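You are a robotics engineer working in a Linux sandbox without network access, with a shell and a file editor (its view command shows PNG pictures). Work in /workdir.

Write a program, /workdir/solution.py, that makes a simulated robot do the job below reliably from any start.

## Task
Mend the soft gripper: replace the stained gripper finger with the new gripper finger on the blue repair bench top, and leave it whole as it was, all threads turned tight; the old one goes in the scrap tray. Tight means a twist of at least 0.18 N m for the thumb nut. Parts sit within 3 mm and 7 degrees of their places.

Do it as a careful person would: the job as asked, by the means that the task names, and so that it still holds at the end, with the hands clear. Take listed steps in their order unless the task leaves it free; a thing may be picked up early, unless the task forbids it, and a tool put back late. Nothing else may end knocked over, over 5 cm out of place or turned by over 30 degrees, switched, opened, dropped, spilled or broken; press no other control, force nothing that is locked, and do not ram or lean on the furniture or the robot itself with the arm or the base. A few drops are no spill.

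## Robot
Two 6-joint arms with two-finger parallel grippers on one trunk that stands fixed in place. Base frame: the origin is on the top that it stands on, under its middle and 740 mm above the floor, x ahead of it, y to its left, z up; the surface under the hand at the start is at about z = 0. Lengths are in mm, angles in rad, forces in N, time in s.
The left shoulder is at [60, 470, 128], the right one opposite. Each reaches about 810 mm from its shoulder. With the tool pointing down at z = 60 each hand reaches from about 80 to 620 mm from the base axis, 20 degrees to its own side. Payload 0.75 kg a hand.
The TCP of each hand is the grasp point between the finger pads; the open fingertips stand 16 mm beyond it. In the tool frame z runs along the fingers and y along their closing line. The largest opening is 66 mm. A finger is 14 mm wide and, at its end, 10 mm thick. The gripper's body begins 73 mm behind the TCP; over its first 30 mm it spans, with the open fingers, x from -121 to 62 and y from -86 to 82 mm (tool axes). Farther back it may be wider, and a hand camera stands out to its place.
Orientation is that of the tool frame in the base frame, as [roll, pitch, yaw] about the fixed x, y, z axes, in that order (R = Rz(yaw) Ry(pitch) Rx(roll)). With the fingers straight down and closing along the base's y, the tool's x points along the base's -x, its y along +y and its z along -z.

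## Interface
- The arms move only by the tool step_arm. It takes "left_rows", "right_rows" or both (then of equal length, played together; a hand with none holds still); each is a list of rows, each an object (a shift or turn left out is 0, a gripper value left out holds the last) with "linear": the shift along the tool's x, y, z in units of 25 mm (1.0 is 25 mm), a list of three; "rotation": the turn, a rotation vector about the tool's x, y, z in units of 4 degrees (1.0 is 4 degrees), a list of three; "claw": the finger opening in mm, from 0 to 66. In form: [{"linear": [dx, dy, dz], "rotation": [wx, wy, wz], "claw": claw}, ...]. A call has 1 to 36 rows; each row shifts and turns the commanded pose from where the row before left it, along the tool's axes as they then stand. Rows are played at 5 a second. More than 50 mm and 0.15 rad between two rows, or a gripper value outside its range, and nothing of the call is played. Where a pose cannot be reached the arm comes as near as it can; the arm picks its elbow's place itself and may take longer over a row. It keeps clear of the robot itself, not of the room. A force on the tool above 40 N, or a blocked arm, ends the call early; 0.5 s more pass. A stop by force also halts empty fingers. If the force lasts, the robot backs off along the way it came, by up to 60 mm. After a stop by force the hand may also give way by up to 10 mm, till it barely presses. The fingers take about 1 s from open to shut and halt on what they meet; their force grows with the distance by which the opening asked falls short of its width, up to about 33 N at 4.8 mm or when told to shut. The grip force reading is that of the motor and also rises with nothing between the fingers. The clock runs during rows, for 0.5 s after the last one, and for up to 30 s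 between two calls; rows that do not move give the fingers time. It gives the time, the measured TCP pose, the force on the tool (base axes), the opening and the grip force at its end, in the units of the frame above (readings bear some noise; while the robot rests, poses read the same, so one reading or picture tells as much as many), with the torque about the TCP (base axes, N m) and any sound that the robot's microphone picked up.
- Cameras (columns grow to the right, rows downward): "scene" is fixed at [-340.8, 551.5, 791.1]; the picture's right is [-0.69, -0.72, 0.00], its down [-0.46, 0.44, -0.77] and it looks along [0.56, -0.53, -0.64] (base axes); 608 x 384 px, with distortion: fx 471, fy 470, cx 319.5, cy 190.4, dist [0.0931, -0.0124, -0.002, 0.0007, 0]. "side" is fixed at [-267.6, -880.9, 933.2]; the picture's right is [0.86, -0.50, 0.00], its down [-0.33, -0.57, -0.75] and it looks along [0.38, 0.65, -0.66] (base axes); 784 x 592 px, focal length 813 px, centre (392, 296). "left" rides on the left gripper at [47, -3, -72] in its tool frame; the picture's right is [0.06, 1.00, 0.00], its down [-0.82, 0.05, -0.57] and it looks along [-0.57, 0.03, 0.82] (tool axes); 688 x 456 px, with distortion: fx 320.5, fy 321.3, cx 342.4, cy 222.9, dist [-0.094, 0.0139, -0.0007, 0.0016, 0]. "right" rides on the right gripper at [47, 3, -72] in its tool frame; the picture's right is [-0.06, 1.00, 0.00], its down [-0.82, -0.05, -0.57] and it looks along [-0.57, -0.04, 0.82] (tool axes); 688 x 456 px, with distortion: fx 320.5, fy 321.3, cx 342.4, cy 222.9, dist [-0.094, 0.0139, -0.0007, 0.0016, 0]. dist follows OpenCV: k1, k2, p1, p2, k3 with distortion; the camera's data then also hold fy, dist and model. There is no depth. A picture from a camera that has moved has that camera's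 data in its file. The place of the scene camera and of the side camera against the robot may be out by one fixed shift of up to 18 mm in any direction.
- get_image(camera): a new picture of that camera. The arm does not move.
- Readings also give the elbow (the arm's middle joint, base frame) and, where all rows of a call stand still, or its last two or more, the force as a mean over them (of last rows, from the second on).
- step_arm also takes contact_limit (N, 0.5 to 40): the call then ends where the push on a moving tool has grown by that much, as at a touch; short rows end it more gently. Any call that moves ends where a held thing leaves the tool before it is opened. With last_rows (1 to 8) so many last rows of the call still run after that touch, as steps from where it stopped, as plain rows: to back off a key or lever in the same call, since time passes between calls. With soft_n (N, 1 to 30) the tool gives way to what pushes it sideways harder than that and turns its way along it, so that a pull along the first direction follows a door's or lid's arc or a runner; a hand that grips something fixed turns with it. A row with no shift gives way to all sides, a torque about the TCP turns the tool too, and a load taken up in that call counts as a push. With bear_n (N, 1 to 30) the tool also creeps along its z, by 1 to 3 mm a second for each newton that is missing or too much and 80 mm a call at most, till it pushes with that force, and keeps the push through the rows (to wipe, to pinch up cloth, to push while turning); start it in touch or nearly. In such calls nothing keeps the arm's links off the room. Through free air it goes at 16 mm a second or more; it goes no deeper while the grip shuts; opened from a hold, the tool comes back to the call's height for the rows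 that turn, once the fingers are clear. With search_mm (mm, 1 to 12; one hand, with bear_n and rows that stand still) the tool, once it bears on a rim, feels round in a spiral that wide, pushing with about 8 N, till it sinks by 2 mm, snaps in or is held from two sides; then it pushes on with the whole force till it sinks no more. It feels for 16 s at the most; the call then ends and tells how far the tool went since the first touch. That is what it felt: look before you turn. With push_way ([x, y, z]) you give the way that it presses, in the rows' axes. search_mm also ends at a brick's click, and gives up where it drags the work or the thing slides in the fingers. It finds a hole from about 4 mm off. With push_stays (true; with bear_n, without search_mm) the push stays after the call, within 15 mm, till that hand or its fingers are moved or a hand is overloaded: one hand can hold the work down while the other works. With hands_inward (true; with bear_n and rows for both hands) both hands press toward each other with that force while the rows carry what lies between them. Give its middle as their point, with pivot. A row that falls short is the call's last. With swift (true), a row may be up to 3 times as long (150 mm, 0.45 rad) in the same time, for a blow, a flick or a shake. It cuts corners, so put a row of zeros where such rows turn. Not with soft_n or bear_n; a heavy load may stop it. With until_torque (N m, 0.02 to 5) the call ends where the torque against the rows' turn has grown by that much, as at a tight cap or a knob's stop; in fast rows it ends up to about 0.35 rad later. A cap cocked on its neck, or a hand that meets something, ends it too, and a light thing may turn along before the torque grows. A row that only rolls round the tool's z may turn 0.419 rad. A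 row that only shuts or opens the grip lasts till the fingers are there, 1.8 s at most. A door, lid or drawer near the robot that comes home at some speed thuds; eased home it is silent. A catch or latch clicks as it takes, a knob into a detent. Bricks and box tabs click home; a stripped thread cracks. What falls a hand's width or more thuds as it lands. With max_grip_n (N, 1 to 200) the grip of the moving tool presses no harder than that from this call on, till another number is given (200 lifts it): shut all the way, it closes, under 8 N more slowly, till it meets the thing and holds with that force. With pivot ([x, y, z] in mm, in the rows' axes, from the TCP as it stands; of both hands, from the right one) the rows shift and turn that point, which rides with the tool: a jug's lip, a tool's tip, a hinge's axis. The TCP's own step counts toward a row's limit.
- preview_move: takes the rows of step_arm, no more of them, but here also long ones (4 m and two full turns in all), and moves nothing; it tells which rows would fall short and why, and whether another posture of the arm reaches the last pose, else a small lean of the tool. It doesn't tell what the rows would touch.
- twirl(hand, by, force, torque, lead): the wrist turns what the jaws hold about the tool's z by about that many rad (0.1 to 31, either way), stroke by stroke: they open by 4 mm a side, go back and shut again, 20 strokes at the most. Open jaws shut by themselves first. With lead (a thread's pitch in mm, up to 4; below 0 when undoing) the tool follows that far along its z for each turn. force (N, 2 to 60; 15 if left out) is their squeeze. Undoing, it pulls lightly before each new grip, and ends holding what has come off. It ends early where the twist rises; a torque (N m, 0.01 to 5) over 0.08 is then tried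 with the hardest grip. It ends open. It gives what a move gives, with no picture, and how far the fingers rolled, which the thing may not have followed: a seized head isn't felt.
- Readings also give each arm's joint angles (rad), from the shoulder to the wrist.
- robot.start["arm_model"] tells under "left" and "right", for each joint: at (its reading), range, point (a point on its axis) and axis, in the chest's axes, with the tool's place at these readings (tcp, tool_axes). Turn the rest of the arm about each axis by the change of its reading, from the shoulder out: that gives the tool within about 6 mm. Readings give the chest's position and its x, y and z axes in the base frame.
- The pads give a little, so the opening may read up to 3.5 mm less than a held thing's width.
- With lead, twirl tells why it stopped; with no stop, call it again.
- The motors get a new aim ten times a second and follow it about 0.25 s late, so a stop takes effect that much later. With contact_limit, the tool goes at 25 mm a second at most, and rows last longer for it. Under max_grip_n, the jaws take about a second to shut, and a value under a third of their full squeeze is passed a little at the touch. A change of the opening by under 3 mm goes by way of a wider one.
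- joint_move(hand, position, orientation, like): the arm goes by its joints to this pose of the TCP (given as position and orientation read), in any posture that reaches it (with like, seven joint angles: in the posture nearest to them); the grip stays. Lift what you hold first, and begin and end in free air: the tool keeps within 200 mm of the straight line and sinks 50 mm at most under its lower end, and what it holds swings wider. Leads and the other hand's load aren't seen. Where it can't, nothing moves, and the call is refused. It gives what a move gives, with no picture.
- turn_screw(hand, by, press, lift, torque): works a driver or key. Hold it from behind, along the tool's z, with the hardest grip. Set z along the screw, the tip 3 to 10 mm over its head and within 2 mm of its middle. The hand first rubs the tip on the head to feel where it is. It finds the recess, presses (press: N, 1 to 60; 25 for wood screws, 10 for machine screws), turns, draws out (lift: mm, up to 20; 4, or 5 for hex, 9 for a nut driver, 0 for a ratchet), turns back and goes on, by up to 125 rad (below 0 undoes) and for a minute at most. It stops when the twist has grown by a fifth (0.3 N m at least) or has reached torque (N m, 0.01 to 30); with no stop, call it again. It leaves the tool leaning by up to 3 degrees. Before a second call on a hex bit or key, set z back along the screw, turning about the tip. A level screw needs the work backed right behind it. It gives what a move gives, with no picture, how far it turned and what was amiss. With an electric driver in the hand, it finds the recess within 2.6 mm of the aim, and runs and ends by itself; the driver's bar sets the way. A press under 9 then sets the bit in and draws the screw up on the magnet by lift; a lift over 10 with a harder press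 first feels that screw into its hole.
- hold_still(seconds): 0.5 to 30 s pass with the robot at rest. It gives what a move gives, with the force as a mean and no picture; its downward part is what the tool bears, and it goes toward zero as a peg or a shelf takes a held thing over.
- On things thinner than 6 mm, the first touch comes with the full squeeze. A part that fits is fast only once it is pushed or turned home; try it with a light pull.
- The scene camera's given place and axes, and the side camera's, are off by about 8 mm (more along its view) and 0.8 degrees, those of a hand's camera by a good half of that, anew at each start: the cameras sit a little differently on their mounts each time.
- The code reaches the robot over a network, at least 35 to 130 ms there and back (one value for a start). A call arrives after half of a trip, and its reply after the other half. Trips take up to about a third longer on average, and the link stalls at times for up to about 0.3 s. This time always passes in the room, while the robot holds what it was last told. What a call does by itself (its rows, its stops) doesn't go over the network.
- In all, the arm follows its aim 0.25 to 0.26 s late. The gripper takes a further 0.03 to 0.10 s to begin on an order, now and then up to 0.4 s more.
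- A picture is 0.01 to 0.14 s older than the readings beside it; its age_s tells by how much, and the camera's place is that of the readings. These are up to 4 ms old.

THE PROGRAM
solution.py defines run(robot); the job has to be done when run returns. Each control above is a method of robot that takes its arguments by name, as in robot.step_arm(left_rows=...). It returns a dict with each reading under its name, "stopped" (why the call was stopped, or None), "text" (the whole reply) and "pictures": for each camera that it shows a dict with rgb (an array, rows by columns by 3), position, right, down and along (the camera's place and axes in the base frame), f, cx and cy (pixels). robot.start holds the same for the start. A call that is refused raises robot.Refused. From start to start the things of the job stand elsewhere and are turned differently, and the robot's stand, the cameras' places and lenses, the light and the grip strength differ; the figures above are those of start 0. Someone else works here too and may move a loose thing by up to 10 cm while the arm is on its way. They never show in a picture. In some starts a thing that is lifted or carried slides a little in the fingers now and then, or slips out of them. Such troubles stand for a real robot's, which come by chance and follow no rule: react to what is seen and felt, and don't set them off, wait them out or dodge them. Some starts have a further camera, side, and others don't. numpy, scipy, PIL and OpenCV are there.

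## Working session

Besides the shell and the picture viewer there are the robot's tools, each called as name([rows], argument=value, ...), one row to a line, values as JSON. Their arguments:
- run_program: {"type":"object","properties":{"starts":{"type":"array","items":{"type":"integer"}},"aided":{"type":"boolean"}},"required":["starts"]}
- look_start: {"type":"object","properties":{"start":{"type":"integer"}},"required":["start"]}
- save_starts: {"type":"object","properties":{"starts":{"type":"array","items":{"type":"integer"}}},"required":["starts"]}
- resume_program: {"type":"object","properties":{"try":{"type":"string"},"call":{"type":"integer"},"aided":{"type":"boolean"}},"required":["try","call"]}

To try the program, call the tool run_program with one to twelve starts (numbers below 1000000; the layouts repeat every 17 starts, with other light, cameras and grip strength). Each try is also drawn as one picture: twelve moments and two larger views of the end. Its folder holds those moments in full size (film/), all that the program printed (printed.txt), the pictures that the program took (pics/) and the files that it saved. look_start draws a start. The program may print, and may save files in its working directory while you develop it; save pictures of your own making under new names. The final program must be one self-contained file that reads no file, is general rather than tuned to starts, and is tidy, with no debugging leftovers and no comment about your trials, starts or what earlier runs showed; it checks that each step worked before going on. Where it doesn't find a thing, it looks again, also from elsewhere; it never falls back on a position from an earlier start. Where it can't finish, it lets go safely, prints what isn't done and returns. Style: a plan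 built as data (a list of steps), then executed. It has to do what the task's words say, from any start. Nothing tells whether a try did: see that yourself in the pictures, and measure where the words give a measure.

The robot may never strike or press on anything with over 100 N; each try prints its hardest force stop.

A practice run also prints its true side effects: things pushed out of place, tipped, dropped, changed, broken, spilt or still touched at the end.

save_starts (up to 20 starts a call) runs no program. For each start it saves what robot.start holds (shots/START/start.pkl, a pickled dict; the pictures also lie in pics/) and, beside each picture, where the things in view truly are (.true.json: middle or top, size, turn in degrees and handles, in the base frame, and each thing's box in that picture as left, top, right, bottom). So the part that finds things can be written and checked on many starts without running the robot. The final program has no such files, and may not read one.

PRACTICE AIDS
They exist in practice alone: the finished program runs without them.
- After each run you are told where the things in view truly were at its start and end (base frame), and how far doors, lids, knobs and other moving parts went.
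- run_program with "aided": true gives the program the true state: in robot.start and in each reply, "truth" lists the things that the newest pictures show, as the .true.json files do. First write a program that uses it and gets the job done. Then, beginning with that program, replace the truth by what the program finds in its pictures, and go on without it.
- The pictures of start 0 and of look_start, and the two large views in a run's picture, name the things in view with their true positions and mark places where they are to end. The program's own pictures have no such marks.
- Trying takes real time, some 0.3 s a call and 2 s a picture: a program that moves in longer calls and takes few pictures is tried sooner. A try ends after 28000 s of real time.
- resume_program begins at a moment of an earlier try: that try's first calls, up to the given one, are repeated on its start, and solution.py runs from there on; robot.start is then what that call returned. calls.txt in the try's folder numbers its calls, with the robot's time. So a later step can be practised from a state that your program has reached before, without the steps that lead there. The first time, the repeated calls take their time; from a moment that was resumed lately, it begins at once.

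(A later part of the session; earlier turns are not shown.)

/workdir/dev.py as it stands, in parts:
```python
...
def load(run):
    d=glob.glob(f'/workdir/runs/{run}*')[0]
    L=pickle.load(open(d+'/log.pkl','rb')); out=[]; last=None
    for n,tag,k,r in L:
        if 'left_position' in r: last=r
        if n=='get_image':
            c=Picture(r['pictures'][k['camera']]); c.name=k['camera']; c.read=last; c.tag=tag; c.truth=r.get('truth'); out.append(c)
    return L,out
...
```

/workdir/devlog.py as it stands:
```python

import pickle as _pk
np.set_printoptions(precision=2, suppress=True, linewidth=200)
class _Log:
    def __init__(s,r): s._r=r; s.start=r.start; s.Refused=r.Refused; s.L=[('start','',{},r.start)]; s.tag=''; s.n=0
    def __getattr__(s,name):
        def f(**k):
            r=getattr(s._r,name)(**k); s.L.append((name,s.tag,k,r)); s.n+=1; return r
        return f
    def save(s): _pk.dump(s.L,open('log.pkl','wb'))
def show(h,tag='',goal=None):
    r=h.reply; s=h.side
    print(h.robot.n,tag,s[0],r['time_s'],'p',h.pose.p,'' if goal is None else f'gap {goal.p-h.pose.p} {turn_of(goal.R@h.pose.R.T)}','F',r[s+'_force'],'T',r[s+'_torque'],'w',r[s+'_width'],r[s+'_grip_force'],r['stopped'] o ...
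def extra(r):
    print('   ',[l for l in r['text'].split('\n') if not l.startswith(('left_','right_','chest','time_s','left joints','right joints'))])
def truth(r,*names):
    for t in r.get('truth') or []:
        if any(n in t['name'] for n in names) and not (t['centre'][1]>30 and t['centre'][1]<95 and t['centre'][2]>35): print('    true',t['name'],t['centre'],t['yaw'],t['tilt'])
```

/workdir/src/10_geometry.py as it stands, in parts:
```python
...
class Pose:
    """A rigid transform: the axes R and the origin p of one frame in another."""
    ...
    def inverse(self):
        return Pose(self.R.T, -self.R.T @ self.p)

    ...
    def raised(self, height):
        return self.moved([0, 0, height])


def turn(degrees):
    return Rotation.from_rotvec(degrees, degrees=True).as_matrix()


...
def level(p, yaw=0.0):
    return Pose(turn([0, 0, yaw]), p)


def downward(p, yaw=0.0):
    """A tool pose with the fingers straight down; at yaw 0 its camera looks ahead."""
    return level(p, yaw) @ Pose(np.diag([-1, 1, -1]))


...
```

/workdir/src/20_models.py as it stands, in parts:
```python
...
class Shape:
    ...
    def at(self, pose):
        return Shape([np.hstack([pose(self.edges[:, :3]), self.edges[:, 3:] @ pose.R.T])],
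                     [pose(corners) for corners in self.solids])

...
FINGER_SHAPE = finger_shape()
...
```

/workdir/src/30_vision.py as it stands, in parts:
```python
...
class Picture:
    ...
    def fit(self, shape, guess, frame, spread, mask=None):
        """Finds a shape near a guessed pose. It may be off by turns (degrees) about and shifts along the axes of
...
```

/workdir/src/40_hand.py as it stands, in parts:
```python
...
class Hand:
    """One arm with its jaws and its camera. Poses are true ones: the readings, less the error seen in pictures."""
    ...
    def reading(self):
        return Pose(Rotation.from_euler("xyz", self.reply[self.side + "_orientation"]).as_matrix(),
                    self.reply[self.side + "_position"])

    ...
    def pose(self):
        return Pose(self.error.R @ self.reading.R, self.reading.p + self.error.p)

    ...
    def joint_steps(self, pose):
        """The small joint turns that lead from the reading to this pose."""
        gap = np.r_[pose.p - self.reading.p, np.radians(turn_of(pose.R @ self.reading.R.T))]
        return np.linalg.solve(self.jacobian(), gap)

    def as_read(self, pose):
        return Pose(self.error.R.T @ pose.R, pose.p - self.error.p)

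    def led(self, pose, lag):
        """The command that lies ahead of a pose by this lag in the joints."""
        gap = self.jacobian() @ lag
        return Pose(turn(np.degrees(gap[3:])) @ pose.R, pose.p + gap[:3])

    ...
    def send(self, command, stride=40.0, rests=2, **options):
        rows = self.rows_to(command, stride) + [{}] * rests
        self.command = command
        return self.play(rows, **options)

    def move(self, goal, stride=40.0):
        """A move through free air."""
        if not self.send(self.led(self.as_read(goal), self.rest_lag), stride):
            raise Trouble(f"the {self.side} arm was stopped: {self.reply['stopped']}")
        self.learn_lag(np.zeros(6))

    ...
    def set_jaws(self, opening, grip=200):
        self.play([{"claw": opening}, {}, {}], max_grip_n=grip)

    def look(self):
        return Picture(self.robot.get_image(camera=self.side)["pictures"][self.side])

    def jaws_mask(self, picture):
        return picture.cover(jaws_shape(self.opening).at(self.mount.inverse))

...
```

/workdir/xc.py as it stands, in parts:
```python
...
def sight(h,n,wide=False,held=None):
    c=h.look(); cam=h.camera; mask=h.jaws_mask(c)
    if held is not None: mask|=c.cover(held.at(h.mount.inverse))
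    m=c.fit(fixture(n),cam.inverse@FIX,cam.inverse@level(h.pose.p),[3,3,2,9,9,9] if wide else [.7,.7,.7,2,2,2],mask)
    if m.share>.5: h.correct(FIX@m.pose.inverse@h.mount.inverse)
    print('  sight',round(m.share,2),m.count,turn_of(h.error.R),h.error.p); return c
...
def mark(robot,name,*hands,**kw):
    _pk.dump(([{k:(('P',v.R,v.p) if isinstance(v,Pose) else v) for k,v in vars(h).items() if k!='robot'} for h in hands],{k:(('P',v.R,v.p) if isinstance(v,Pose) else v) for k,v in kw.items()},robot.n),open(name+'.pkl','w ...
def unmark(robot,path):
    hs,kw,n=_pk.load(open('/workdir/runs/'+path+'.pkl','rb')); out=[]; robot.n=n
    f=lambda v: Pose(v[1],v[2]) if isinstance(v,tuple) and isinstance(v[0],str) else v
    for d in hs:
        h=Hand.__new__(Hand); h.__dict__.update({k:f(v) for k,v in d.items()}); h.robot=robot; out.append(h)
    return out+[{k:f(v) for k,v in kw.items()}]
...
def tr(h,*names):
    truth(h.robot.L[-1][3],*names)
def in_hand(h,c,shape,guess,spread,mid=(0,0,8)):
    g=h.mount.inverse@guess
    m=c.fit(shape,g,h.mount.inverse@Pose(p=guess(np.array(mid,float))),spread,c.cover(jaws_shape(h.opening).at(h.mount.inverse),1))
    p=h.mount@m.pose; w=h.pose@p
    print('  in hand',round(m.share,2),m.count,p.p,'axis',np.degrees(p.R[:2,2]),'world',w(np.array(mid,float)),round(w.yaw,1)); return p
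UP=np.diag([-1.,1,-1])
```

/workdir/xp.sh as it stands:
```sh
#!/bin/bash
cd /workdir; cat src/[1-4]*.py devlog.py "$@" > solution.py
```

```bash
cd /workdir && cat > lagan.py <<'EOF'
from dev import *
import sys
L=pickle.load(open(glob.glob(f'runs/{sys.argv[1]}*')[0]+'/log.pkl','rb')); st=pickle.load(open('shots/0/start.pkl','rb')) if len(sys.argv)>2 else L[0][3]
class Rb: start=st
H={h:Hand(Rb,h) for h in('left','right')}; prev={}
if len(sys.argv)>2:
    hs,kw,n=pickle.load(open('runs/'+sys.argv[2]+'.pkl','rb'))
    for d in hs: H[d['side']].command=Pose(*d['command'][1:]); H[d['side']].reply=d['reply']
for i,(n,tag,k,r) in enumerate(L):
    if n!='step_arm': continue
    h=H['left' if 'left_rows' in k else 'right']; c0=h.command
    for row in k[h.side+'_rows']: h.command=h.command@Pose(turn(np.array(row.get('rotation',[0,0,0]))*4),np.array(row.get('linear',[0,0,0]))*25)
    b=h.reading; h.reply=r
    print(i,h.side[0],len(k[h.side+'_rows']),'dc',np.round((h.joint_steps(h.command)-h.joint_steps(c0))*1000).astype(int).clip(-99,99),'dq',np.round(-h.joint_steps(b)*1000).astype(int).clip(-99,99),'lag',(h.joint_steps(h.command)*1000).round(0),h.reading.p)
EOF
python3 lagan.py 007 006_start0/off
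```

```text
2 r 32 dc [-28 -21 -21  56  35  99] dq [ -4 -21 -25   8  39  99] lag [ -4. -21.   5.  15. -18.  -6.] [185.7 -41.9 134.1]
3 r 8 dc [-99 -99  99  -7 -93 -99] dq [-99 -99  99   6 -79 -99] lag [ -5. -11.  15.  12. -21.  -8.] [ 273.7 -156.6  132. ]
4 r 9 dc [  1  99  99 -12 -99  19] dq [ -3  99  99  -9 -99  14] lag [ -1.  15.  10.   9. -21.  -7.] [ 275.7 -156.3   54.4]
6 r 13 dc [  3  88  33 -10 -91  12] dq [  3  80  29 -12 -88  11] lag [ -2.  25.  10.  13. -24.  -6.] [ 274.7 -158.6   17. ]
8 r 3 dc [0 0 0 0 0 0] dq [ 0  0 -1 -1  0  2] lag [ -2.  24.  11.  14. -24.  -8.] [ 275.  -158.5   17. ]
10 r 7 dc [ -4 -99 -99  17  99 -26] dq [ -2 -99 -99  16  99 -18] lag [ -4. -11.  -1.  14.  -9. -11.] [ 272.4 -159.4  120.1]
12 r 21 dc [ 99  99 -99  10  99  99] dq [ 99  99 -99 -18  99  99] lag [-1.  7. -5. 14. -9. -5.] [186.7 -43.5 130.1]
14 r 16 dc [ -1  51  69  -5 -99   9] dq [ -1  53  47  -1 -92   6] lag [ -2.   5.  17.  11. -23.  -3.] [187.8 -40.9  92.6]
15 r 11 dc [  2 -33   9  -1  -8   3] dq [  1 -10  11  -7 -10   4] lag [ -1. -18.  14.  17. -21.  -4.] [188.3 -42.1  93.8]
16 r 8 dc [ -3  -1 -20  10   8  -5] dq [ 0 -1 -7 10  2 -1] lag [ -5. -18.   1.  17. -15.  -9.] [186.8 -39.9  96.4]
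17 r 12 dc [-1 14 21 -7 -5  2] dq [-2 -1  8 -5 -6  3] lag [ -4.  -4.  14.  15. -15.  -9.] [188.3 -41.6  94.4]
19 r 11 dc [ -5  45  35  14 -67 -11] dq [ -5  36  30  13 -59  -9] lag [ -4.   5.  19.  17. -23. -13.] [188.  -41.2  69.6]
20 r 3 dc [0 0 0 0 0 0] dq [ 1 -1  6  1 -7  1] lag [ -5.   7.  12.  16. -16. -13.] [187.4 -41.5  68.4]
22 r 22 dc [  3 -57 -99   1  99  -1] dq [  1 -26 -91   2  99  -1] lag [ -2. -26.   7.  15. -17. -12.] [187.4 -39.4 106.8]
24 r 12 dc [ 16 -26 -11 -32  35 -99] dq [ 10 -26 -18 -18  44 -99] lag [ -3. -20.   4.  14. -16. -12.] [185.6 -42.5 124. ]
25 r 12 dc [-99 -99  99  -7 -81 -99] dq [-99 -99  99  10 -60 -99] lag [ -9.  -8.  12.  14. -18. -16.] [ 212.  -156.7  132.4]
26 r 9 dc [ -3  99  99 -11 -99  15] dq [ -8  99  99  -6 -99   1] lag [ -4.  17.   8.  10. -20.  -7.] [ 214.5 -157.9   56.7]
28 r 15 dc [-10  99  32  11 -93 -21] dq [-14  91  29   6 -89 -13] lag [ -1.  31.   7.  16. -23. -16.] [ 216.  -162.8   18.5]
29 r 3 dc [0 0 0 0 0 0] dq [ 0  0  1  1 -2 -3] lag [ -0.  31.   6.  15. -21. -13.] [ 216.  -162.6   18.4]
31 r 7 dc [ 14 -99 -99   0  99  -7] dq [ 14 -88 -99   3  99 -10] lag [-0. -9. -3. 10. -6. -5.] [ 212.8 -158.   118.7]
33 r 3 dc [0 0 0 0 0 0] dq [ 3 -1  0 -4 -1  4] lag [-3. -8. -3. 13. -6. -9.] [ 212.7 -157.7  119.1]
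34 r 21 dc [ 99  99 -99  -1  99  99] dq [ 99  99 -99 -20  99  99] lag [ -1.   9.  -4.  12. -11.   1.] [186.5 -43.2 131.6]
36 r 4 dc [ -2  50  81  -9 -99  12] dq [  1  53  63  -8 -99  14] lag [ -4.   7.  13.  11. -19.  -3.] [188.6 -39.3  89.6]
37 r 6 dc [-5 12 10 -3 -9  2] dq [ -9  10  13  -3 -13   3] lag [ -1.   9.   9.  11. -16.  -4.] [192.4 -42.4  81.3]
38 r 15 dc [  8 -28 -20   6   9  -6] dq [ 7 -7 -4  1  2 -1] lag [  0. -12.  -7.  16.  -8.  -9.] [189.7 -40.5  85.6]
39 r 16 dc [-7 25 18  0  2 -2] dq [-3  4  7 -1  6 -2] lag [ -4.   9.   5.  17. -12.  -9.] [190.1 -44.1  82.1]
40 r 16 dc [  2 -25 -22   1 -11   3] dq [  0  -2 -14   3  -9  -1] lag [ -2. -14.  -3.  15. -14.  -4.] [191.  -38.1  87. ]
42 r 23 dc [  6  78  68 -10 -98   7] dq [  3  48  64  -8 -99  10] lag [  2.  14.   4.  13. -10.  -8.] [189.8 -41.9  48.3]
44 r 3 dc [0 0 0 0 0 0] dq [ 1  1  0 -3  1  2] lag [  0.  13.   4.  15. -11. -11.] [189.7 -42.   48. ]
46 r 25 dc [ -1 -70 -99   3  99  -7] dq [  1 -41 -99   1  99  -3] lag [ -1. -19.  -8.  16.  -9. -13.] [189.8 -41.1 100. ]
48 r 3 dc [ -1 -21 -77   3  99  -9] dq [  0 -28 -73   5  99 -11] lag [ -3.  -9. -17.  15.  -1. -10.] [188.4 -42.7 134. ]
49 r 12 dc [-99 -99  99   2  99 -99] dq [-99 -99  99   8  99 -99] lag [-16.  -1.  18.  15. -17. -22.] [ 168.3 -277.9  150.1]
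51 r 9 dc [-11  99  99 -14 -99  13] dq [-27  99  99  -4 -99  -9] lag [ -1.  21.  14.   7. -26.  -6.] [ 171.4 -282.6   61.8]
52 r 11 dc [ 13  99  50 -19 -99  34] dq [ 13  99  53 -25 -99  37] lag [ -1.  30.   7.  13. -23. -10.] [ 169.7 -284.5   22. ]
53 r 3 dc [0 0 0 0 0 0] dq [ 1  0  0 -2 -1  4] lag [ -3.  30.   7.  16. -22. -14.] [ 169.8 -284.4   22. ]
54 r 7 dc [ -3 -99 -99   9  99 -18] dq [ -2 -99 -99   9  99 -14] lag [ -3.   9.  -6.  13. -16. -11.] [ 168.4 -286.2  136.1]
56 r 3 dc [0 0 0 0 0 0] dq [ 0 -3  0  0  0 -1] lag [ -4.  12.  -6.  13. -15. -10.] [ 168.5 -286.1  136.8]
57 r 12 dc [ 99  99 -99   9  99  86] dq [ 99  99 -99   2  99  85] lag [ -1.  11. -11.  18.  -6.  -7.] [188.5 -41.8 127.7]
59 r 15 dc [  0  28  71  -1 -96 -99] dq [ -1  39  42   4 -77 -99] lag [ -1.   6.   7.  14. -13.  -8.] [188.6 -39.2  97.6]
61 r 15 dc [ 29 -15  25  -5 -16 -99] dq [ 29   0  19  -6  -5 -99] lag [ -1.  -4.   6.  14. -14. -14.] [176.5 -40.9  92.2]
63 r 36 dc [-36  10 -32  21  21  99] dq [-21  -6  -5 -11   1  99] lag [ -2.   5. -10.  13.  -8.  -1.] [187.4 -42.6  96.5]
64 r 3 dc [0 0 0 0 0 7] dq [ 0  0 -1 -2  0  8] lag [-1.  5. -9. 15. -8. -3.] [187.9 -42.5  96.7]
66 r 15 dc [-99 -99  91  -4  99 -99] dq [-99 -99  67   8  99 -99] lag [ -7.  -0.  11.   7.  -8. -10.] [ 254.8 -248.8  199.6]
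```

```bash
cd /workdir && cat >> xc.py <<'EOF'
def glide(h,goal,stride=4,rests=1,**o):
    return h.send(h.led(h.as_read(goal),h.joint_steps(h.command)),stride,rests,**o)
def lagp(h): print('      lag',(h.joint_steps(h.command)*1000).round(1))
def find(h,c,shape,guess,spread,mid):
    cam=h.camera
    m=c.fit(shape,cam.inverse@guess,cam.inverse@level(guess(np.array(mid,float))),spread,h.jaws_mask(c))
    w=cam@m.pose
    print('  found',round(m.share,2),m.count,w(np.array(mid,float)),round(w.yaw,1),np.degrees(w.R[:2,2])); return w
FM=(-43.5,1,10)
EOF
cat > e7.py <<'EOF'
def main(robot):
    L,R,kw=unmark(robot,'007_start0/bare')
    L.move(downward([182,30,170],0)); sight(L,0,True)
    f=level([216,254,10],-129)@Pose(p=[43.5,-1,-10])
    yaw=f.yaw
    L.move(downward(f([-10,0,150]),yaw)); c=L.look(); tr(L,'gripper finger'); f=find(L,c,FINGER_SHAPE,f,[1,1,4,6,6,3],FM)
    L.set_jaws(56)
    L.move(downward(f([5,0,70]),f.yaw),20); c=L.look(); f=find(L,c,FINGER_SHAPE,f,[1,1,2,3,3,3],FM)
    for z in (45,30,19):
        g=downward(f([5,0,z]),f.yaw); glide(L,g,8); show(L,'down',g); lagp(L)
    L.set_jaws(0); show(L,'shut',g)
    L.move(L.pose.raised(100),20); c=L.look(); tr(L,'gripper finger')
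    hp=in_hand(L,c,FINGER_SHAPE,Pose(UP,[5,0,19]),[3,3,3,3,1,3],FM)
    T=lambda z: level([182,-38,z])@hp.inverse
    L.move(T(110)); c=sight(L,0,held=FINGER_SHAPE.at(hp)); tr(L,'gripper finger'); hp=in_hand(L,c,FINGER_SHAPE,hp,[2,2,2,2,1,2],FM)
    mark(robot,'hover',L,R,hp=hp)
    for rep in range(3):
        L.move(T(115)); show(L,'top',T(115)); lagp(L)
        for z in (103,97,92,88,84,80):
            glide(L,T(z)); show(L,'glide',T(z)); lagp(L)
        c=sight(L,0,held=FINGER_SHAPE.at(hp)); tr(L,'gripper finger'); hp=in_hand(L,c,FINGER_SHAPE,hp,[2,2,2,2,1,2],FM)
    mark(robot,'near',L,R,hp=hp)
EOF
./xp.sh xc.py e7.py
```

```text
(no output)
```

resume_program(try="007_start0", call=139, aided=true)

```text
start 0: the program ran to its end; ended at 404 s after 39 calls; force stops 0; side effects: grip right is still touched; picture: runs/008_start0/film.png
truly, at the start (base frame, mm): gripper finger middle [139.0, 37.0, 40.0], turned 90.0 degrees; gripper finger middle [216.0, 254.0, 10.0], turned 141.0 degrees; clamp collar middle [182.0, 38.0, 57.0], turned -90.0 degrees; clamp collar middle [182.0, -38.0, 57.0], turned -90.0 degrees; thumb nut middle [182.0, 38.0, 72.0], turned -90.0 degrees; thumb nut middle [182.0, -38.0, 72.0], turned -90.0 degrees; stained gripper finger middle [138.0, -37.0, 40.0], turned -90.0 degrees; grip scrap top [120.0, -280.0, 4.0], turned -90.0 degrees; scrap tray middle [120.0, -280.0, 15.0], turned -90.0 degrees; leaflet middle [486.0, 320.0, 133.0], turned -84.0 degrees
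truly, at the end (base frame, mm): gripper finger middle [139.0, 37.0, 40.0], turned 90.0 degrees; gripper finger middle [137.0, -38.0, 89.0], turned -90.0 degrees; clamp collar middle [182.0, 38.0, 57.0], turned -90.0 degrees; clamp collar middle [211.0, -159.0, 7.0], turned 0.0 degrees; thumb nut middle [182.0, 38.0, 72.0], turned -90.0 degrees; thumb nut middle [272.0, -155.0, 8.0], turned -160.0 degrees; stained gripper finger middle [119.0, -279.0, 14.0], turned -91.0 degrees; grip scrap top [120.0, -280.0, 4.0], turned -90.0 degrees; scrap tray middle [120.0, -280.0, 15.0], turned -90.0 degrees
-0.51 -0.61] [0.13 0.06 0.06] F [1.3, -5.0, -0.4] T [0.04, 0.01, 0.02] w 31.0 33.2 
      lag [ -2.9 -22.2   6.5   1.9  -6.4   1.4]
167 glide l 390.0 p [187.58 -38.43 110.63] gap [-1.12  0.49 -3.71] [ 0.42  0.16 -0.22] F [1.8, -5.7, 0.2] T [0.08, 0.03, 0.02] w 31.0 32.6 
      lag [ -1.4 -17.4  10.6   2.8  -7.6  -0.9]
168 glide l 391.5 p [187.08 -36.83 103.83] gap [-0.62 -1.11 -0.91] [ 0.25  0.16 -0.23] F [1.1, -4.5, 0.9] T [0.16, -0.01, -0.01] w 31.0 33.2 
      lag [-0.3 -9.  -1.   4.5  0.5 -4.2]
169 glide l 392.8 p [187.28 -37.93 103.03] gap [-0.82 -0.01 -4.11] [0.65 0.29 0.07] F [1.3, -2.6, -0.8] T [0.11, 0.0, 0.02] w 31.0 32.9 
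      lag [ 0.5  2.7 -7.4  6.3  7.6 -2.6]
  sight 0.73 181 [-2.51 -0.52  0.67] [-5.97 -7.95  0.55]
    true gripper finger [139.0, -37.0, 93.0] -90.0 2
    true stained gripper finger [119.0, -279.0, 14.0] -91.0 0
  in hand 0.78 80 [ 4.91 -0.01 18.79] axis [-1.36 -0.17] world [139.71 -36.62  94.05] -0.2
171 top l 395.1 p [185.73 -36.55 129.45] gap [ 0.73 -1.4   4.45] [-0.4  -0.11  0.26] F [-0.1, 2.5, -1.5] T [-0.08, -0.02, -0.01] w 31.0 32.6 
      lag [  0.1  -4.5 -19.    3.8  12.6   3.5]
172 glide l 396.5 p [186.73 -38.85 128.25] gap [-0.27  0.9  -6.35] [ 0.35  0.15 -0.25] F [0.9, -1.9, 0.8] T [0.12, 0.05, -0.01] w 31.0 33.0 
      lag [-0.2 -2.  -1.9  4.8 -0.4 -0.9]
173 glide l 398.4 p [186.43 -38.45 118.55] gap [ 0.03  0.5  -2.65] [ 0.35  0.16 -0.14] F [-0.3, -1.2, 0.0] T [0.14, 0.02, 0.02] w 31.0 33.3 
      lag [-0.9  2.3 -0.6  5.8  0.5 -4.2]
174 glide l 399.8 p [186.43 -38.05 114.05] gap [ 0.03  0.1  -3.15] [0.24 0.17 0.2 ] F [-0.3, 0.3, 1.8] T [0.15, -0.01, -0.01] w 31.0 33.0 
      lag [-1.7  7.3  1.2  7.6 -1.5 -1.5]
175 glide l 401.3 p [186.33 -37.55 108.75] gap [ 0.13 -0.4  -1.85] [0.24 0.17 0.2 ] F [-0.4, 0.1, 1.0] T [0.15, 0.01, 0.01] w 31.0 33.1 
      lag [-2.4 14.3 -4.8  9.3  2.3  1. ]
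176 glide l 402.7 p [186.43 -38.85  99.65] gap [0.03 0.9  3.25] [-0.16  0.1  -0.09] F [-1.0, 3.2, -1.3] T [-0.07, -0.09, 0.02] w 31.0 33.4 
      lag [-3.8  7.4 -3.6 11.8  5.7 -2.4]
177 glide l 403.8 p [185.93 -38.55  98.55] gap [0.53 0.6  0.35] [-0.17 -0.41 -0.07] F [0.0, -1.5, 1.4] T [0.13, -0.03, 0.01] w 31.0 33.1 
      lag [-2.7  1.3  6.1  5.6 -2.5 -2. ]
  sight 0.72 190 [-2.49 -0.55  0.72] [-6.06 -8.26  0.28]
    true gripper finger [137.0, -38.0, 89.0] -90.0 2
    true stained gripper finger [119.0, -279.0, 14.0] -91.0 0
  in hand 0.73 80 [ 4.9  -0.01 18.79] axis [-1.39 -0.25] world [137.82 -37.98  89.72] 0.1
MARK near 178
```

```bash
cd /workdir; cut -c1-150 runs/008_start0/printed.txt; ls runs/008_start0/pics/*.png
```

```text
  sight 0.8 372 [-2.43 -0.97  0.79] [-6.46 -8.15  0.65]
    true gripper finger [216.0, 254.0, 10.0] 141.0 0
    true stained gripper finger [119.0, -279.0, 14.0] -91.0 0
  found 0.85 118 [212.13 253.48  10.5 ] -128.7 [ 0.54 -0.91]
  found 0.88 95 [213.46 254.67  10.41] -128.6 [ 0.29 -0.87]
147 down l 358.2 p [182.14 215.05  45.55] gap [ 0.46  1.8  -0.56] [0.11 0.01 0.01] F [0.5, -0.6, 2.0] T [0.13, 0.03, -0.01] w 56.0 0.1 
      lag [ 2.9 13.7  2.6 -4.2  0.6  1.8]
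148 down l 359.7 p [182.14 216.95  29.45] gap [0.38 0.13 0.54] [0.11 0.01 0.01] F [-0.3, 0.2, 2.0] T [0.09, 0.09, -0.02] w 56.0 0.1 
      lag [ 2.1 14.4 -0.3 -5.5  4.6  2.1]
149 down l 360.9 p [182.54 216.35  19.35] gap [-0.07  0.9  -0.36] [ 0.04 -0.08  0.01] F [0.0, -1.1, 2.4] T [0.08, 0.05, -0.02] w 56.0 0.0 
      lag [ 2.  13.4  2.7 -7.8  2.5  3.8]
150 shut l 362.6 p [182.14 217.05  18.95] gap [0.33 0.2  0.04] [-0.02  0.03  0.01] F [-0.3, 0.5, 5.7] T [0.07, 0.07, 0.01] w 31.0 33.3 
    true gripper finger [214.0, 257.0, 106.0] 141.0 1
    true stained gripper finger [119.0, -279.0, 14.0] -91.0 0
  in hand 0.8 79 [ 5.19 -0.01 18.64] axis [-0.07 -0.01] world [211.29 256.13 105.93] -128.5
  sight 0.84 132 [-2.52 -0.79  0.81] [-6.4  -8.16  0.58]
    true gripper finger [139.0, -36.0, 121.0] -90.0 1
    true stained gripper finger [119.0, -279.0, 14.0] -91.0 0
  in hand 0.77 80 [ 5.22 -0.13 18.61] axis [-0.09  0.17] world [139.24 -35.03 121.42] -0.4
MARK hover 154
155 top l 374.6 p [185.5  -37.26 134.08] gap [ 1.69 -0.66 -0.46] [0.07 0.21 0.37] F [-1.1, 5.8, -1.7] T [-0.12, -0.04, 0.02] w 31.0 33.1 
      lag [ -1.7   9.6 -11.2   6.4   7.4   2.1]
156 glide l 376.4 p [186.5  -39.36 124.88] gap [ 0.69  1.44 -3.26] [-0.04  0.14  0.03] F [0.9, 0.4, 1.1] T [0.13, -0.01, -0.02] w 31.0 32.6 
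      lag [-4.6  4.3  8.9  8.8 -7.4 -0.4]
157 glide l 378.1 p [187.6  -38.26 114.68] gap [-0.41  0.34  0.94] [-0.09  0.14 -0.08] F [-0.1, -0.7, 1.4] T [0.12, -0.02, 0.0] w 31.0 33.2 
      lag [-5.1  1.8 10.2 11.5 -7.1 -2.6]
158 glide l 379.3 p [187.   -38.26 110.08] gap [0.19 0.34 0.54] [ 0.02 -0.26 -0.01] F [0.1, -0.5, 0.6] T [0.14, -0.01, 0.0] w 31.0 33.0 
      lag [-3.9 -0.2 12.   7.1 -7.7 -1.7]
159 glide l 380.4 p [187.   -37.96 106.38] gap [0.19 0.04 0.24] [ 0.08 -0.32 -0.01] F [0.4, -1.2, 1.2] T [0.1, 0.03, 0.03] w 31.0 32.7 
      lag [-2.1 -0.3 11.2  1.5 -7.1  0.1]
160 glide l 381.4 p [187.1  -37.26 101.48] gap [ 0.09 -0.66  1.14] [ 0.02 -0.26 -0.01] F [0.4, -2.1, 1.7] T [0.09, 0.04, -0.01] w 31.0 33.1 
      lag [-0.3  1.5  4.2 -2.9 -2.8  2. ]
161 glide l 382.5 p [189.2  -36.56  98.18] gap [-2.01 -1.36  0.44] [-0.1   0.31 -0.03] F [0.0, 0.5, 0.6] T [0.05, 0.03, 0.0] w 31.0 32.7 
      lag [ 1.9  4.7 -3.   2.8  1.   3.3]
  sight 0.71 202 [-2.43 -0.62  0.83] [-6.32 -8.23  0.43]
    true gripper finger [140.0, -36.0, 89.0] -90.0 1
    true stained gripper finger [119.0, -279.0, 14.0] -91.0 0
  in hand 0.75 80 [ 4.92 -0.06 18.81] axis [-1.39 -0.08] world [141.14 -35.93  90.09] 0.4
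163 top l 384.7 p [185.18 -36.63 122.13] gap [ 1.28 -1.31 11.79] [-1.47 -0.45  0.05] F [-0.4, 0.7, -2.4] T [-0.12, -0.03, -0.03] w 31.0 33.3 
      lag [ -0.7 -17.5  -7.7   3.    2.4  -0.7]
164 glide l 385.7 p [186.08 -39.73 122.43] gap [ 0.38  1.79 -0.51] [-0.1  -0.05  0.12] F [2.2, -9.0, -0.1] T [0.13, 0.04, -0.04] w 31.0 33.0 
      lag [ -2.  -26.8  10.5   2.6  -8.5   0.2]
165 glide l 387.3 p [186.08 -38.03 116.53] gap [ 0.38  0.09 -0.61] [ 0.02 -0.06  0.06] F [2.1, -7.9, 0.1] T [0.13, 0.04, 0.0] w 31.0 32.9 
      lag [ -2.4 -26.9  12.6   1.6 -10.4   1. ]
166 glide l 388.7 p [186.18 -37.43 111.53] gap [ 0.28 -0.51 -0.61] [0.13 0.06 0.06] F [1.3, -5.0, -0.4] T [0.04, 0.01, 0.02] w 31.0 33.2 
      lag [ -2.9 -22.2   6.5   1.9  -6.4   1.4]
167 glide l 390.0 p [187.58 -38.43 110.63] gap [-1.12  0.49 -3.71] [ 0.42  0.16 -0.22] F [1.8, -5.7, 0.2] T [0.08, 0.03, 0.02] w 31.0 32.6 
      lag [ -1.4 -17.4  10.6   2.8  -7.6  -0.9]
168 glide l 391.5 p [187.08 -36.83 103.83] gap [-0.62 -1.11 -0.91] [ 0.25  0.16 -0.23] F [1.1, -4.5, 0.9] T [0.16, -0.01, -0.01] w 31.0 33.2 
      lag [-0.3 -9.  -1.   4.5  0.5 -4.2]
169 glide l 392.8 p [187.28 -37.93 103.03] gap [-0.82 -0.01 -4.11] [0.65 0.29 0.07] F [1.3, -2.6, -0.8] T [0.11, 0.0, 0.02] w 31.0 32.9 
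      lag [ 0.5  2.7 -7.4  6.3  7.6 -2.6]
  sight 0.73 181 [-2.51 -0.52  0.67] [-5.97 -7.95  0.55]
    true gripper finger [139.0, -37.0, 93.0] -90.0 2
    true stained gripper finger [119.0, -279.0, 14.0] -91.0 0
  in hand 0.78 80 [ 4.91 -0.01 18.79] axis [-1.36 -0.17] world [139.71 -36.62  94.05] -0.2
171 top l 395.1 p [185.73 -36.55 129.45] gap [ 0.73 -1.4   4.45] [-0.4  -0.11  0.26] F [-0.1, 2.5, -1.5] T [-0.08, -0.02, -0.01] w 31.0 32.6 
      lag [  0.1  -4.5 -19.    3.8  12.6   3.5]
172 glide l 396.5 p [186.73 -38.85 128.25] gap [-0.27  0.9  -6.35] [ 0.35  0.15 -0.25] F [0.9, -1.9, 0.8] T [0.12, 0.05, -0.01] w 31.0 33.0 
      lag [-0.2 -2.  -1.9  4.8 -0.4 -0.9]
173 glide l 398.4 p [186.43 -38.45 118.55] gap [ 0.03  0.5  -2.65] [ 0.35  0.16 -0.14] F [-0.3, -1.2, 0.0] T [0.14, 0.02, 0.02] w 31.0 33.3 
      lag [-0.9  2.3 -0.6  5.8  0.5 -4.2]
174 glide l 399.8 p [186.43 -38.05 114.05] gap [ 0.03  0.1  -3.15] [0.24 0.17 0.2 ] F [-0.3, 0.3, 1.8] T [0.15, -0.01, -0.01] w 31.0 33.0 
      lag [-1.7  7.3  1.2  7.6 -1.5 -1.5]
175 glide l 401.3 p [186.33 -37.55 108.75] gap [ 0.13 -0.4  -1.85] [0.24 0.17 0.2 ] F [-0.4, 0.1, 1.0] T [0.15, 0.01, 0.01] w 31.0 33.1 
      lag [-2.4 14.3 -4.8  9.3  2.3  1. ]
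176 glide l 402.7 p [186.43 -38.85  99.65] gap [0.03 0.9  3.25] [-0.16  0.1  -0.09] F [-1.0, 3.2, -1.3] T [-0.07, -0.09, 0.02] w 31.0 33.4 
      lag [-3.8  7.4 -3.6 11.8  5.7 -2.4]
177 glide l 403.8 p [185.93 -38.55  98.55] gap [0.53 0.6  0.35] [-0.17 -0.41 -0.07] F [0.0, -1.5, 1.4] T [0.13, -0.03, 0.01] w 31.0 33.1 
      lag [-2.7  1.3  6.1  5.6 -2.5 -2. ]
  sight 0.72 190 [-2.49 -0.55  0.72] [-6.06 -8.26  0.28]
    true gripper finger [137.0, -38.0, 89.0] -90.0 2
    true stained gripper finger [119.0, -279.0, 14.0] -91.0 0
  in hand 0.73 80 [ 4.9  -0.01 18.79] axis [-1.39 -0.25] world [137.82 -37.98  89.72] 0.1
MARK near 178
runs/008_start0/pics/181_left.png
runs/008_start0/pics/183_left.png
runs/008_start0/pics/186_left.png
runs/008_start0/pics/193_left.png
runs/008_start0/pics/195_left.png
runs/008_start0/pics/204_left.png
runs/008_start0/pics/212_left.png
runs/008_start0/pics/221_left.png
```

```bash
cd /workdir && python3 lagan.py 008 007_start0/bare | tail -26; cat > t12.py <<'EOF'
from dev import *
L=pickle.load(open('runs/008_start0/log.pkl','rb'))
p=None
for i,(n,t,k,r) in enumerate(L):
    if 'left_joint angles' in r:
        q=np.array(r['left_joint angles'])
        if p is not None and i>15: print(i,((q-p)*1000).round(0),q,r['left_force'],r['left_torque'],r['left_elbow'])
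        p=q
print(L[-2][3]['text'])
print(L[0][3].keys())
print(pickle.load(open('shots/0/start.pkl','rb'))['arm_model']['left'])
EOF
python3 t12.py
```

```text
9 l 4 dc [ -4  35  24  -1 -58  -3] dq [ -3  36  26   0 -62  -3] lag [ 2. 14. -0. -5.  5.  2.] [188.6 225.1  28.8]
10 l 3 dc [ -1  28  11  -1 -38   0] dq [ -1  30   8   1 -35  -1] lag [ 2. 13.  3. -8.  3.  4.] [189.  224.5  18.7]
11 l 3 dc [0 0 0 0 0 0] dq [ 2 -1  3 -3 -2  4] lag [ 0. 15. -1. -5.  5.  0.] [188.6 225.2  18.3]
12 l 10 dc [  4 -99 -99   4  99  -1] dq [  4 -99 -99   0  99   1] lag [-0. -8. -8. -0.  4. -3.] [186.7 226.7 113.5]
14 l 29 dc [ 99  99 -99   1  99  99] dq [ 99  99 -99 -18  99  99] lag [ 1.  8. -7.  6.  1.  1.] [194.3 -28.1 129.6]
16 l 3 dc [  3   2 -19   0  20   6] dq [  5   1 -15  -1  14   5] lag [ -2.  10. -11.   6.   7.   2.] [191.9 -29.1 133.5]
17 l 6 dc [ -4   9  26   3 -33   3] dq [ -1  14   6   1 -18   5] lag [-5.  4.  9.  9. -7. -0.] [192.9 -31.2 124.3]
18 l 5 dc [ -3  -3  36   2 -33  -2] dq [ -2   0  34   0 -33   0] lag [-5.  2. 10. 12. -7. -3.] [194.  -30.1 114.1]
19 l 3 dc [  0  -1  16   3 -16  -2] dq [ -2   1  14   7 -15  -3] lag [-4. -0. 12.  7. -8. -2.] [193.4 -30.1 109.5]
20 l 2 dc [  1  -1  13  -4 -13   1] dq [ -1   0  13   1 -13  -1] lag [-2. -0. 11.  1. -7.  0.] [193.4 -29.8 105.8]
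21 l 2 dc [  2   2  10  -6 -12   2] dq [  0   0  16  -1 -16   0] lag [-0.  2.  4. -3. -3.  2.] [193.5 -29.1 100.9]
22 l 2 dc [ 2  3  3 -4 -8  2] dq [  0   0  10 -10 -12   1] lag [ 2.  5. -3.  3.  1.  3.] [195.6 -28.4  97.6]
24 l 3 dc [ 11 -18 -92 -16  99   0] dq [ 14   4 -87 -16  97   4] lag [ -1. -18.  -8.   3.   2.  -1.] [191.5 -28.4 121.7]
25 l 2 dc [ -1 -18  31  -1 -40   0] dq [  0  -8  13   0 -30  -1] lag [ -2. -27.  11.   3.  -8.   0.] [192.4 -31.5 122. ]
26 l 4 dc [ -1  -7  34   0 -29   1] dq [ -1  -7  33   1 -27   1] lag [ -2. -27.  13.   2. -10.   1.] [192.4 -29.8 116.1]
27 l 4 dc [  0   2  15  -1 -17   1] dq [  0  -3  22  -1 -21   1] lag [ -3. -22.   7.   2.  -6.   1.] [192.5 -29.2 111.1]
28 l 3 dc [ 0  6  4  0 -8  1] dq [-2  2  0 -1 -7  3] lag [ -1. -17.  11.   3.  -8.  -1.] [193.9 -30.2 110.2]
29 l 4 dc [  2   7  14   1 -13  -2] dq [  0  -1  25  -1 -21   1] lag [-0. -9. -1.  4.  1. -4.] [193.4 -28.6 103.4]
30 l 3 dc [ 1 11 -2  2 -4 -3] dq [  0  -1   5   0 -11  -5] lag [ 1.  3. -7.  6.  8. -3.] [193.6 -29.7 102.6]
32 l 3 dc [  2   0 -99  -1  99   5] dq [  3   7 -99   1  99  -1] lag [  0.  -5. -19.   4.  13.   4.] [191.7 -28.6 128.9]
33 l 4 dc [ -1   2  22   0 -31   5] dq [  0  -1   5  -1 -18   9] lag [-0. -2. -2.  5. -0. -1.] [192.7 -30.9 127.7]
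34 l 6 dc [  0   5  32   1 -31  -4] dq [  0   1  31   0 -32  -1] lag [-1.  2. -1.  6.  1. -4.] [192.4 -30.5 118. ]
35 l 4 dc [ -1   6  15   1 -14  -3] dq [  0   1  13  -1 -12  -6] lag [-2.  7.  1.  8. -2. -2.] [192.4 -30.1 113.5]
36 l 4 dc [ -1   7  12   2 -14   3] dq [  0   0  18   0 -18   0] lag [-2. 14. -5.  9.  2.  1.] [192.3 -29.6 108.2]
37 l 4 dc [-1  9  4  2 -8  3] dq [  1  16   2  -1 -11   6] lag [-4.  7. -4. 12.  6. -2.] [192.4 -30.9  99.1]
38 l 2 dc [-1 -5 12  2 -9 -3] dq [-3  1  2  9 -1 -3] lag [-3.  1.  6.  6. -2. -2.] [191.9 -30.6  98. ]
16 [  5.   2.   0. -14.   0.  14.   3.] [ 1.31  0.63  0.    0.94 -0.    1.61  1.29] [-1.1, 5.8, -1.7] [-0.12, -0.04, 0.02] [117.1, 252.3, 334.4]
17 [ -2.  12.   0.   9.   0. -21.   4.] [ 1.31  0.65  0.    0.95 -0.    1.59  1.3 ] [0.9, 0.4, 1.1] [0.13, -0.01, -0.02] [119.1, 252.6, 334.0]
18 [ -1.   0.   0.  33.   0. -32.   0.] [ 1.31  0.65  0.    0.98 -0.    1.56  1.3 ] [-0.1, -0.7, 1.4] [0.12, -0.02, 0.0] [116.2, 248.9, 332.5]
19 [ -4.   2.   0.  14.   7. -14.  -2.] [1.31 0.65 0.   1.   0.01 1.55 1.29] [0.1, -0.5, 0.6] [0.14, -0.01, 0.0] [119.4, 248.6, 332.8]
20 [  0.   0.   0.  13.   0. -14.   0.] [1.31 0.65 0.   1.01 0.01 1.53 1.29] [0.4, -1.2, 1.2] [0.1, 0.03, 0.03] [119.4, 248.6, 332.8]
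21 [  0.   0.   0.  17.   0. -15.  -2.] [1.31 0.65 0.   1.03 0.01 1.52 1.29] [0.4, -2.1, 1.7] [0.09, 0.04, -0.01] [119.4, 248.6, 332.8]
22 [  0.  -2.   0.  10. -10. -13.   4.] [ 1.31  0.65  0.    1.04 -0.01  1.5   1.3 ] [0.0, 0.5, 0.6] [0.05, 0.03, 0.0] [119.4, 248.6, 332.8]
24 [ 14.   2.   0. -80. -16.  95.   3.] [ 1.32  0.65  0.    0.96 -0.02  1.6   1.3 ] [-0.4, 0.7, -2.4] [-0.12, -0.03, -0.03] [118.2, 244.5, 334.3]
25 [  0.  -9.   0.  14.  -2. -30.   0.] [ 1.32  0.64  0.    0.97 -0.02  1.57  1.3 ] [2.2, -9.0, -0.1] [0.13, 0.04, -0.04] [118.5, 250.2, 334.7]
26 [  0.  -9.   0.  33.   0. -28.   0.] [ 1.32  0.63  0.    1.   -0.02  1.54  1.3 ] [2.1, -7.9, 0.1] [0.13, 0.04, 0.0] [118.1, 251.3, 331.6]
27 [  0.  -2.   0.  21.   0. -21.   0.] [ 1.32  0.63  0.    1.03 -0.02  1.52  1.3 ] [1.3, -5.0, -0.4] [0.04, 0.01, 0.02] [116.1, 251.5, 335.5]
28 [-3. -1.  0.  4. -1. -9.  4.] [ 1.32  0.63  0.    1.03 -0.02  1.51  1.3 ] [1.8, -5.7, 0.2] [0.08, 0.03, 0.02] [116.1, 251.5, 335.5]
29 [  0.   0.   0.  26.   0. -20.   0.] [ 1.32  0.63  0.    1.06 -0.02  1.49  1.3 ] [1.1, -4.5, 0.9] [0.16, -0.01, -0.01] [116.1, 251.5, 335.5]
30 [ 0.  0.  0.  2.  0. -9. -5.] [ 1.32  0.63  0.    1.06 -0.02  1.48  1.3 ] [1.3, -2.6, -0.8] [0.11, 0.0, 0.02] [116.1, 251.5, 335.5]
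32 [  3.   0.   0. -89.   0. 106.   1.] [ 1.32  0.63  0.    0.97 -0.02  1.59  1.3 ] [-0.1, 2.5, -1.5] [-0.08, -0.02, -0.01] [114.6, 253.1, 336.3]
33 [  0.   0.   0.   5.  -2. -17.   9.] [ 1.32  0.63  0.    0.97 -0.03  1.57  1.31] [0.9, -1.9, 0.8] [0.12, 0.05, -0.01] [114.6, 253.1, 336.3]
34 [  0.   0.   0.  33.   0. -33.   0.] [ 1.32  0.63  0.    1.01 -0.03  1.54  1.31] [-0.3, -1.2, 0.0] [0.14, 0.02, 0.02] [114.6, 253.1, 336.3]
35 [  0.   0.   0.  14.   0. -13.  -7.] [ 1.32  0.63  0.    1.02 -0.03  1.52  1.3 ] [-0.3, 0.3, 1.8] [0.15, -0.01, -0.01] [114.6, 253.1, 336.3]
36 [  0.   1.   0.  16.   0. -17.   0.] [ 1.32  0.63  0.    1.04 -0.03  1.51  1.3 ] [-0.4, 0.1, 1.0] [0.15, 0.01, 0.01] [114.6, 253.1, 336.3]
37 [ 0. 16.  0.  1.  2. -9.  7.] [ 1.32  0.64  0.    1.04 -0.02  1.5   1.31] [-1.0, 3.2, -1.3] [-0.07, -0.09, 0.02] [114.9, 246.3, 332.5]
38 [-2.  0.  0.  4.  7. -3. -3.] [ 1.32  0.64  0.    1.04 -0.02  1.5   1.31] [0.0, -1.5, 1.4] [0.13, -0.03, 0.01] [115.3, 249.1, 332.4]
time_s: 403.8
left_position: [191.9, -30.6, 98.0]
left_orientation: [3.098, 0.007, 3.126]
left_force: [0.0, -1.5, 1.4]
left_torque: [0.13, -0.03, 0.01]
left_width: 31.0
left_grip_force: 33.1
left_joint angles: [1.319, 0.644, 0.0, 1.042, -0.017, 1.496, 1.306]
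left_elbow: [115.3, 249.1, 332.4]
right_position: [253.8, -252.0, 200.2]
right_orientation: [-3.11, 0.014, -3.135]
right_force: [-1.0, -0.2, -0.5]
right_torque: [0.02, -0.02, -0.02]
right_width: 66.1
right_grip_force: 0.1
right_joint angles: [0.866, -0.208, 0.0, 1.892, -0.031, 1.473, 0.862]
right_elbow: [57.8, -474.2, 433.8]
left joints allow a turn about the tool's z of: [4.363, -1.745]
chest position: [-0.1, 0.1, 127.9]
chest axes: [[1.0, 0.0, 0.0], [0.0, 1.0, 0.0], [0.0, 0.0, 1.0]]
dict_keys(['stopped', 'text', 'time_s', 'left_position', 'left_orientation', 'left_force', 'left_mean force', 'left_torque', 'left_width', 'left_grip_force', 'left_joint angles', 'left_elbow', 'right_position', 'right_orientation', 'right_force', 'right_mean force', 'right_torque', 'right_width', 'right_grip_force', 'right_joint angles', 'right_elbow', "right joints allow a turn about the tool's z of", 'chest position', 'chest axes', 'truth', 'pictures', 'arm_model'])
{'at': [1.10444, 0.6723, 0.0, 0.51295, 0.00035, 1.97344, 1.09973], 'range': [[-3.05433, 3.05433], [-1.81514, 1.22173], [0.0, 0.0], [0.03491, 3.10669], [-3.05433, 3.05433], [-1.8326, 2.19911], [-3.05433, 3.05433]], 'point': [[60.0, 470.0, -48.0], [60.0, 470.0, 0.0], [60.0, 470.0, 0.0], [165.0, 261.5, 197.7], [248.3, 96.0, 272.9], [290.0, 13.2, 310.5], [289.1, 14.8, 205.8]], 'axis': [[0.0, 0.0, -1.0], [0.8932, 0.4497, 0.0], [0.0, 0.0, 0.0], [0.8932, 0.4497, 0.0], [-0.4167, 0.8276, -0.3761], [0.8932, 0.4496, -0.0003], [0.0079, -0.0151, 0.9999]], 'slides': [False, False, False, False, False, False, False], 'tcp': [288.5, 16.3, 110.8], 'tool_axes': [[-1.0, 0.0039, 0.0072], [0.004, 0.9999, 0.015], [-0.0072, 0.0151, -0.9999]]}
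```

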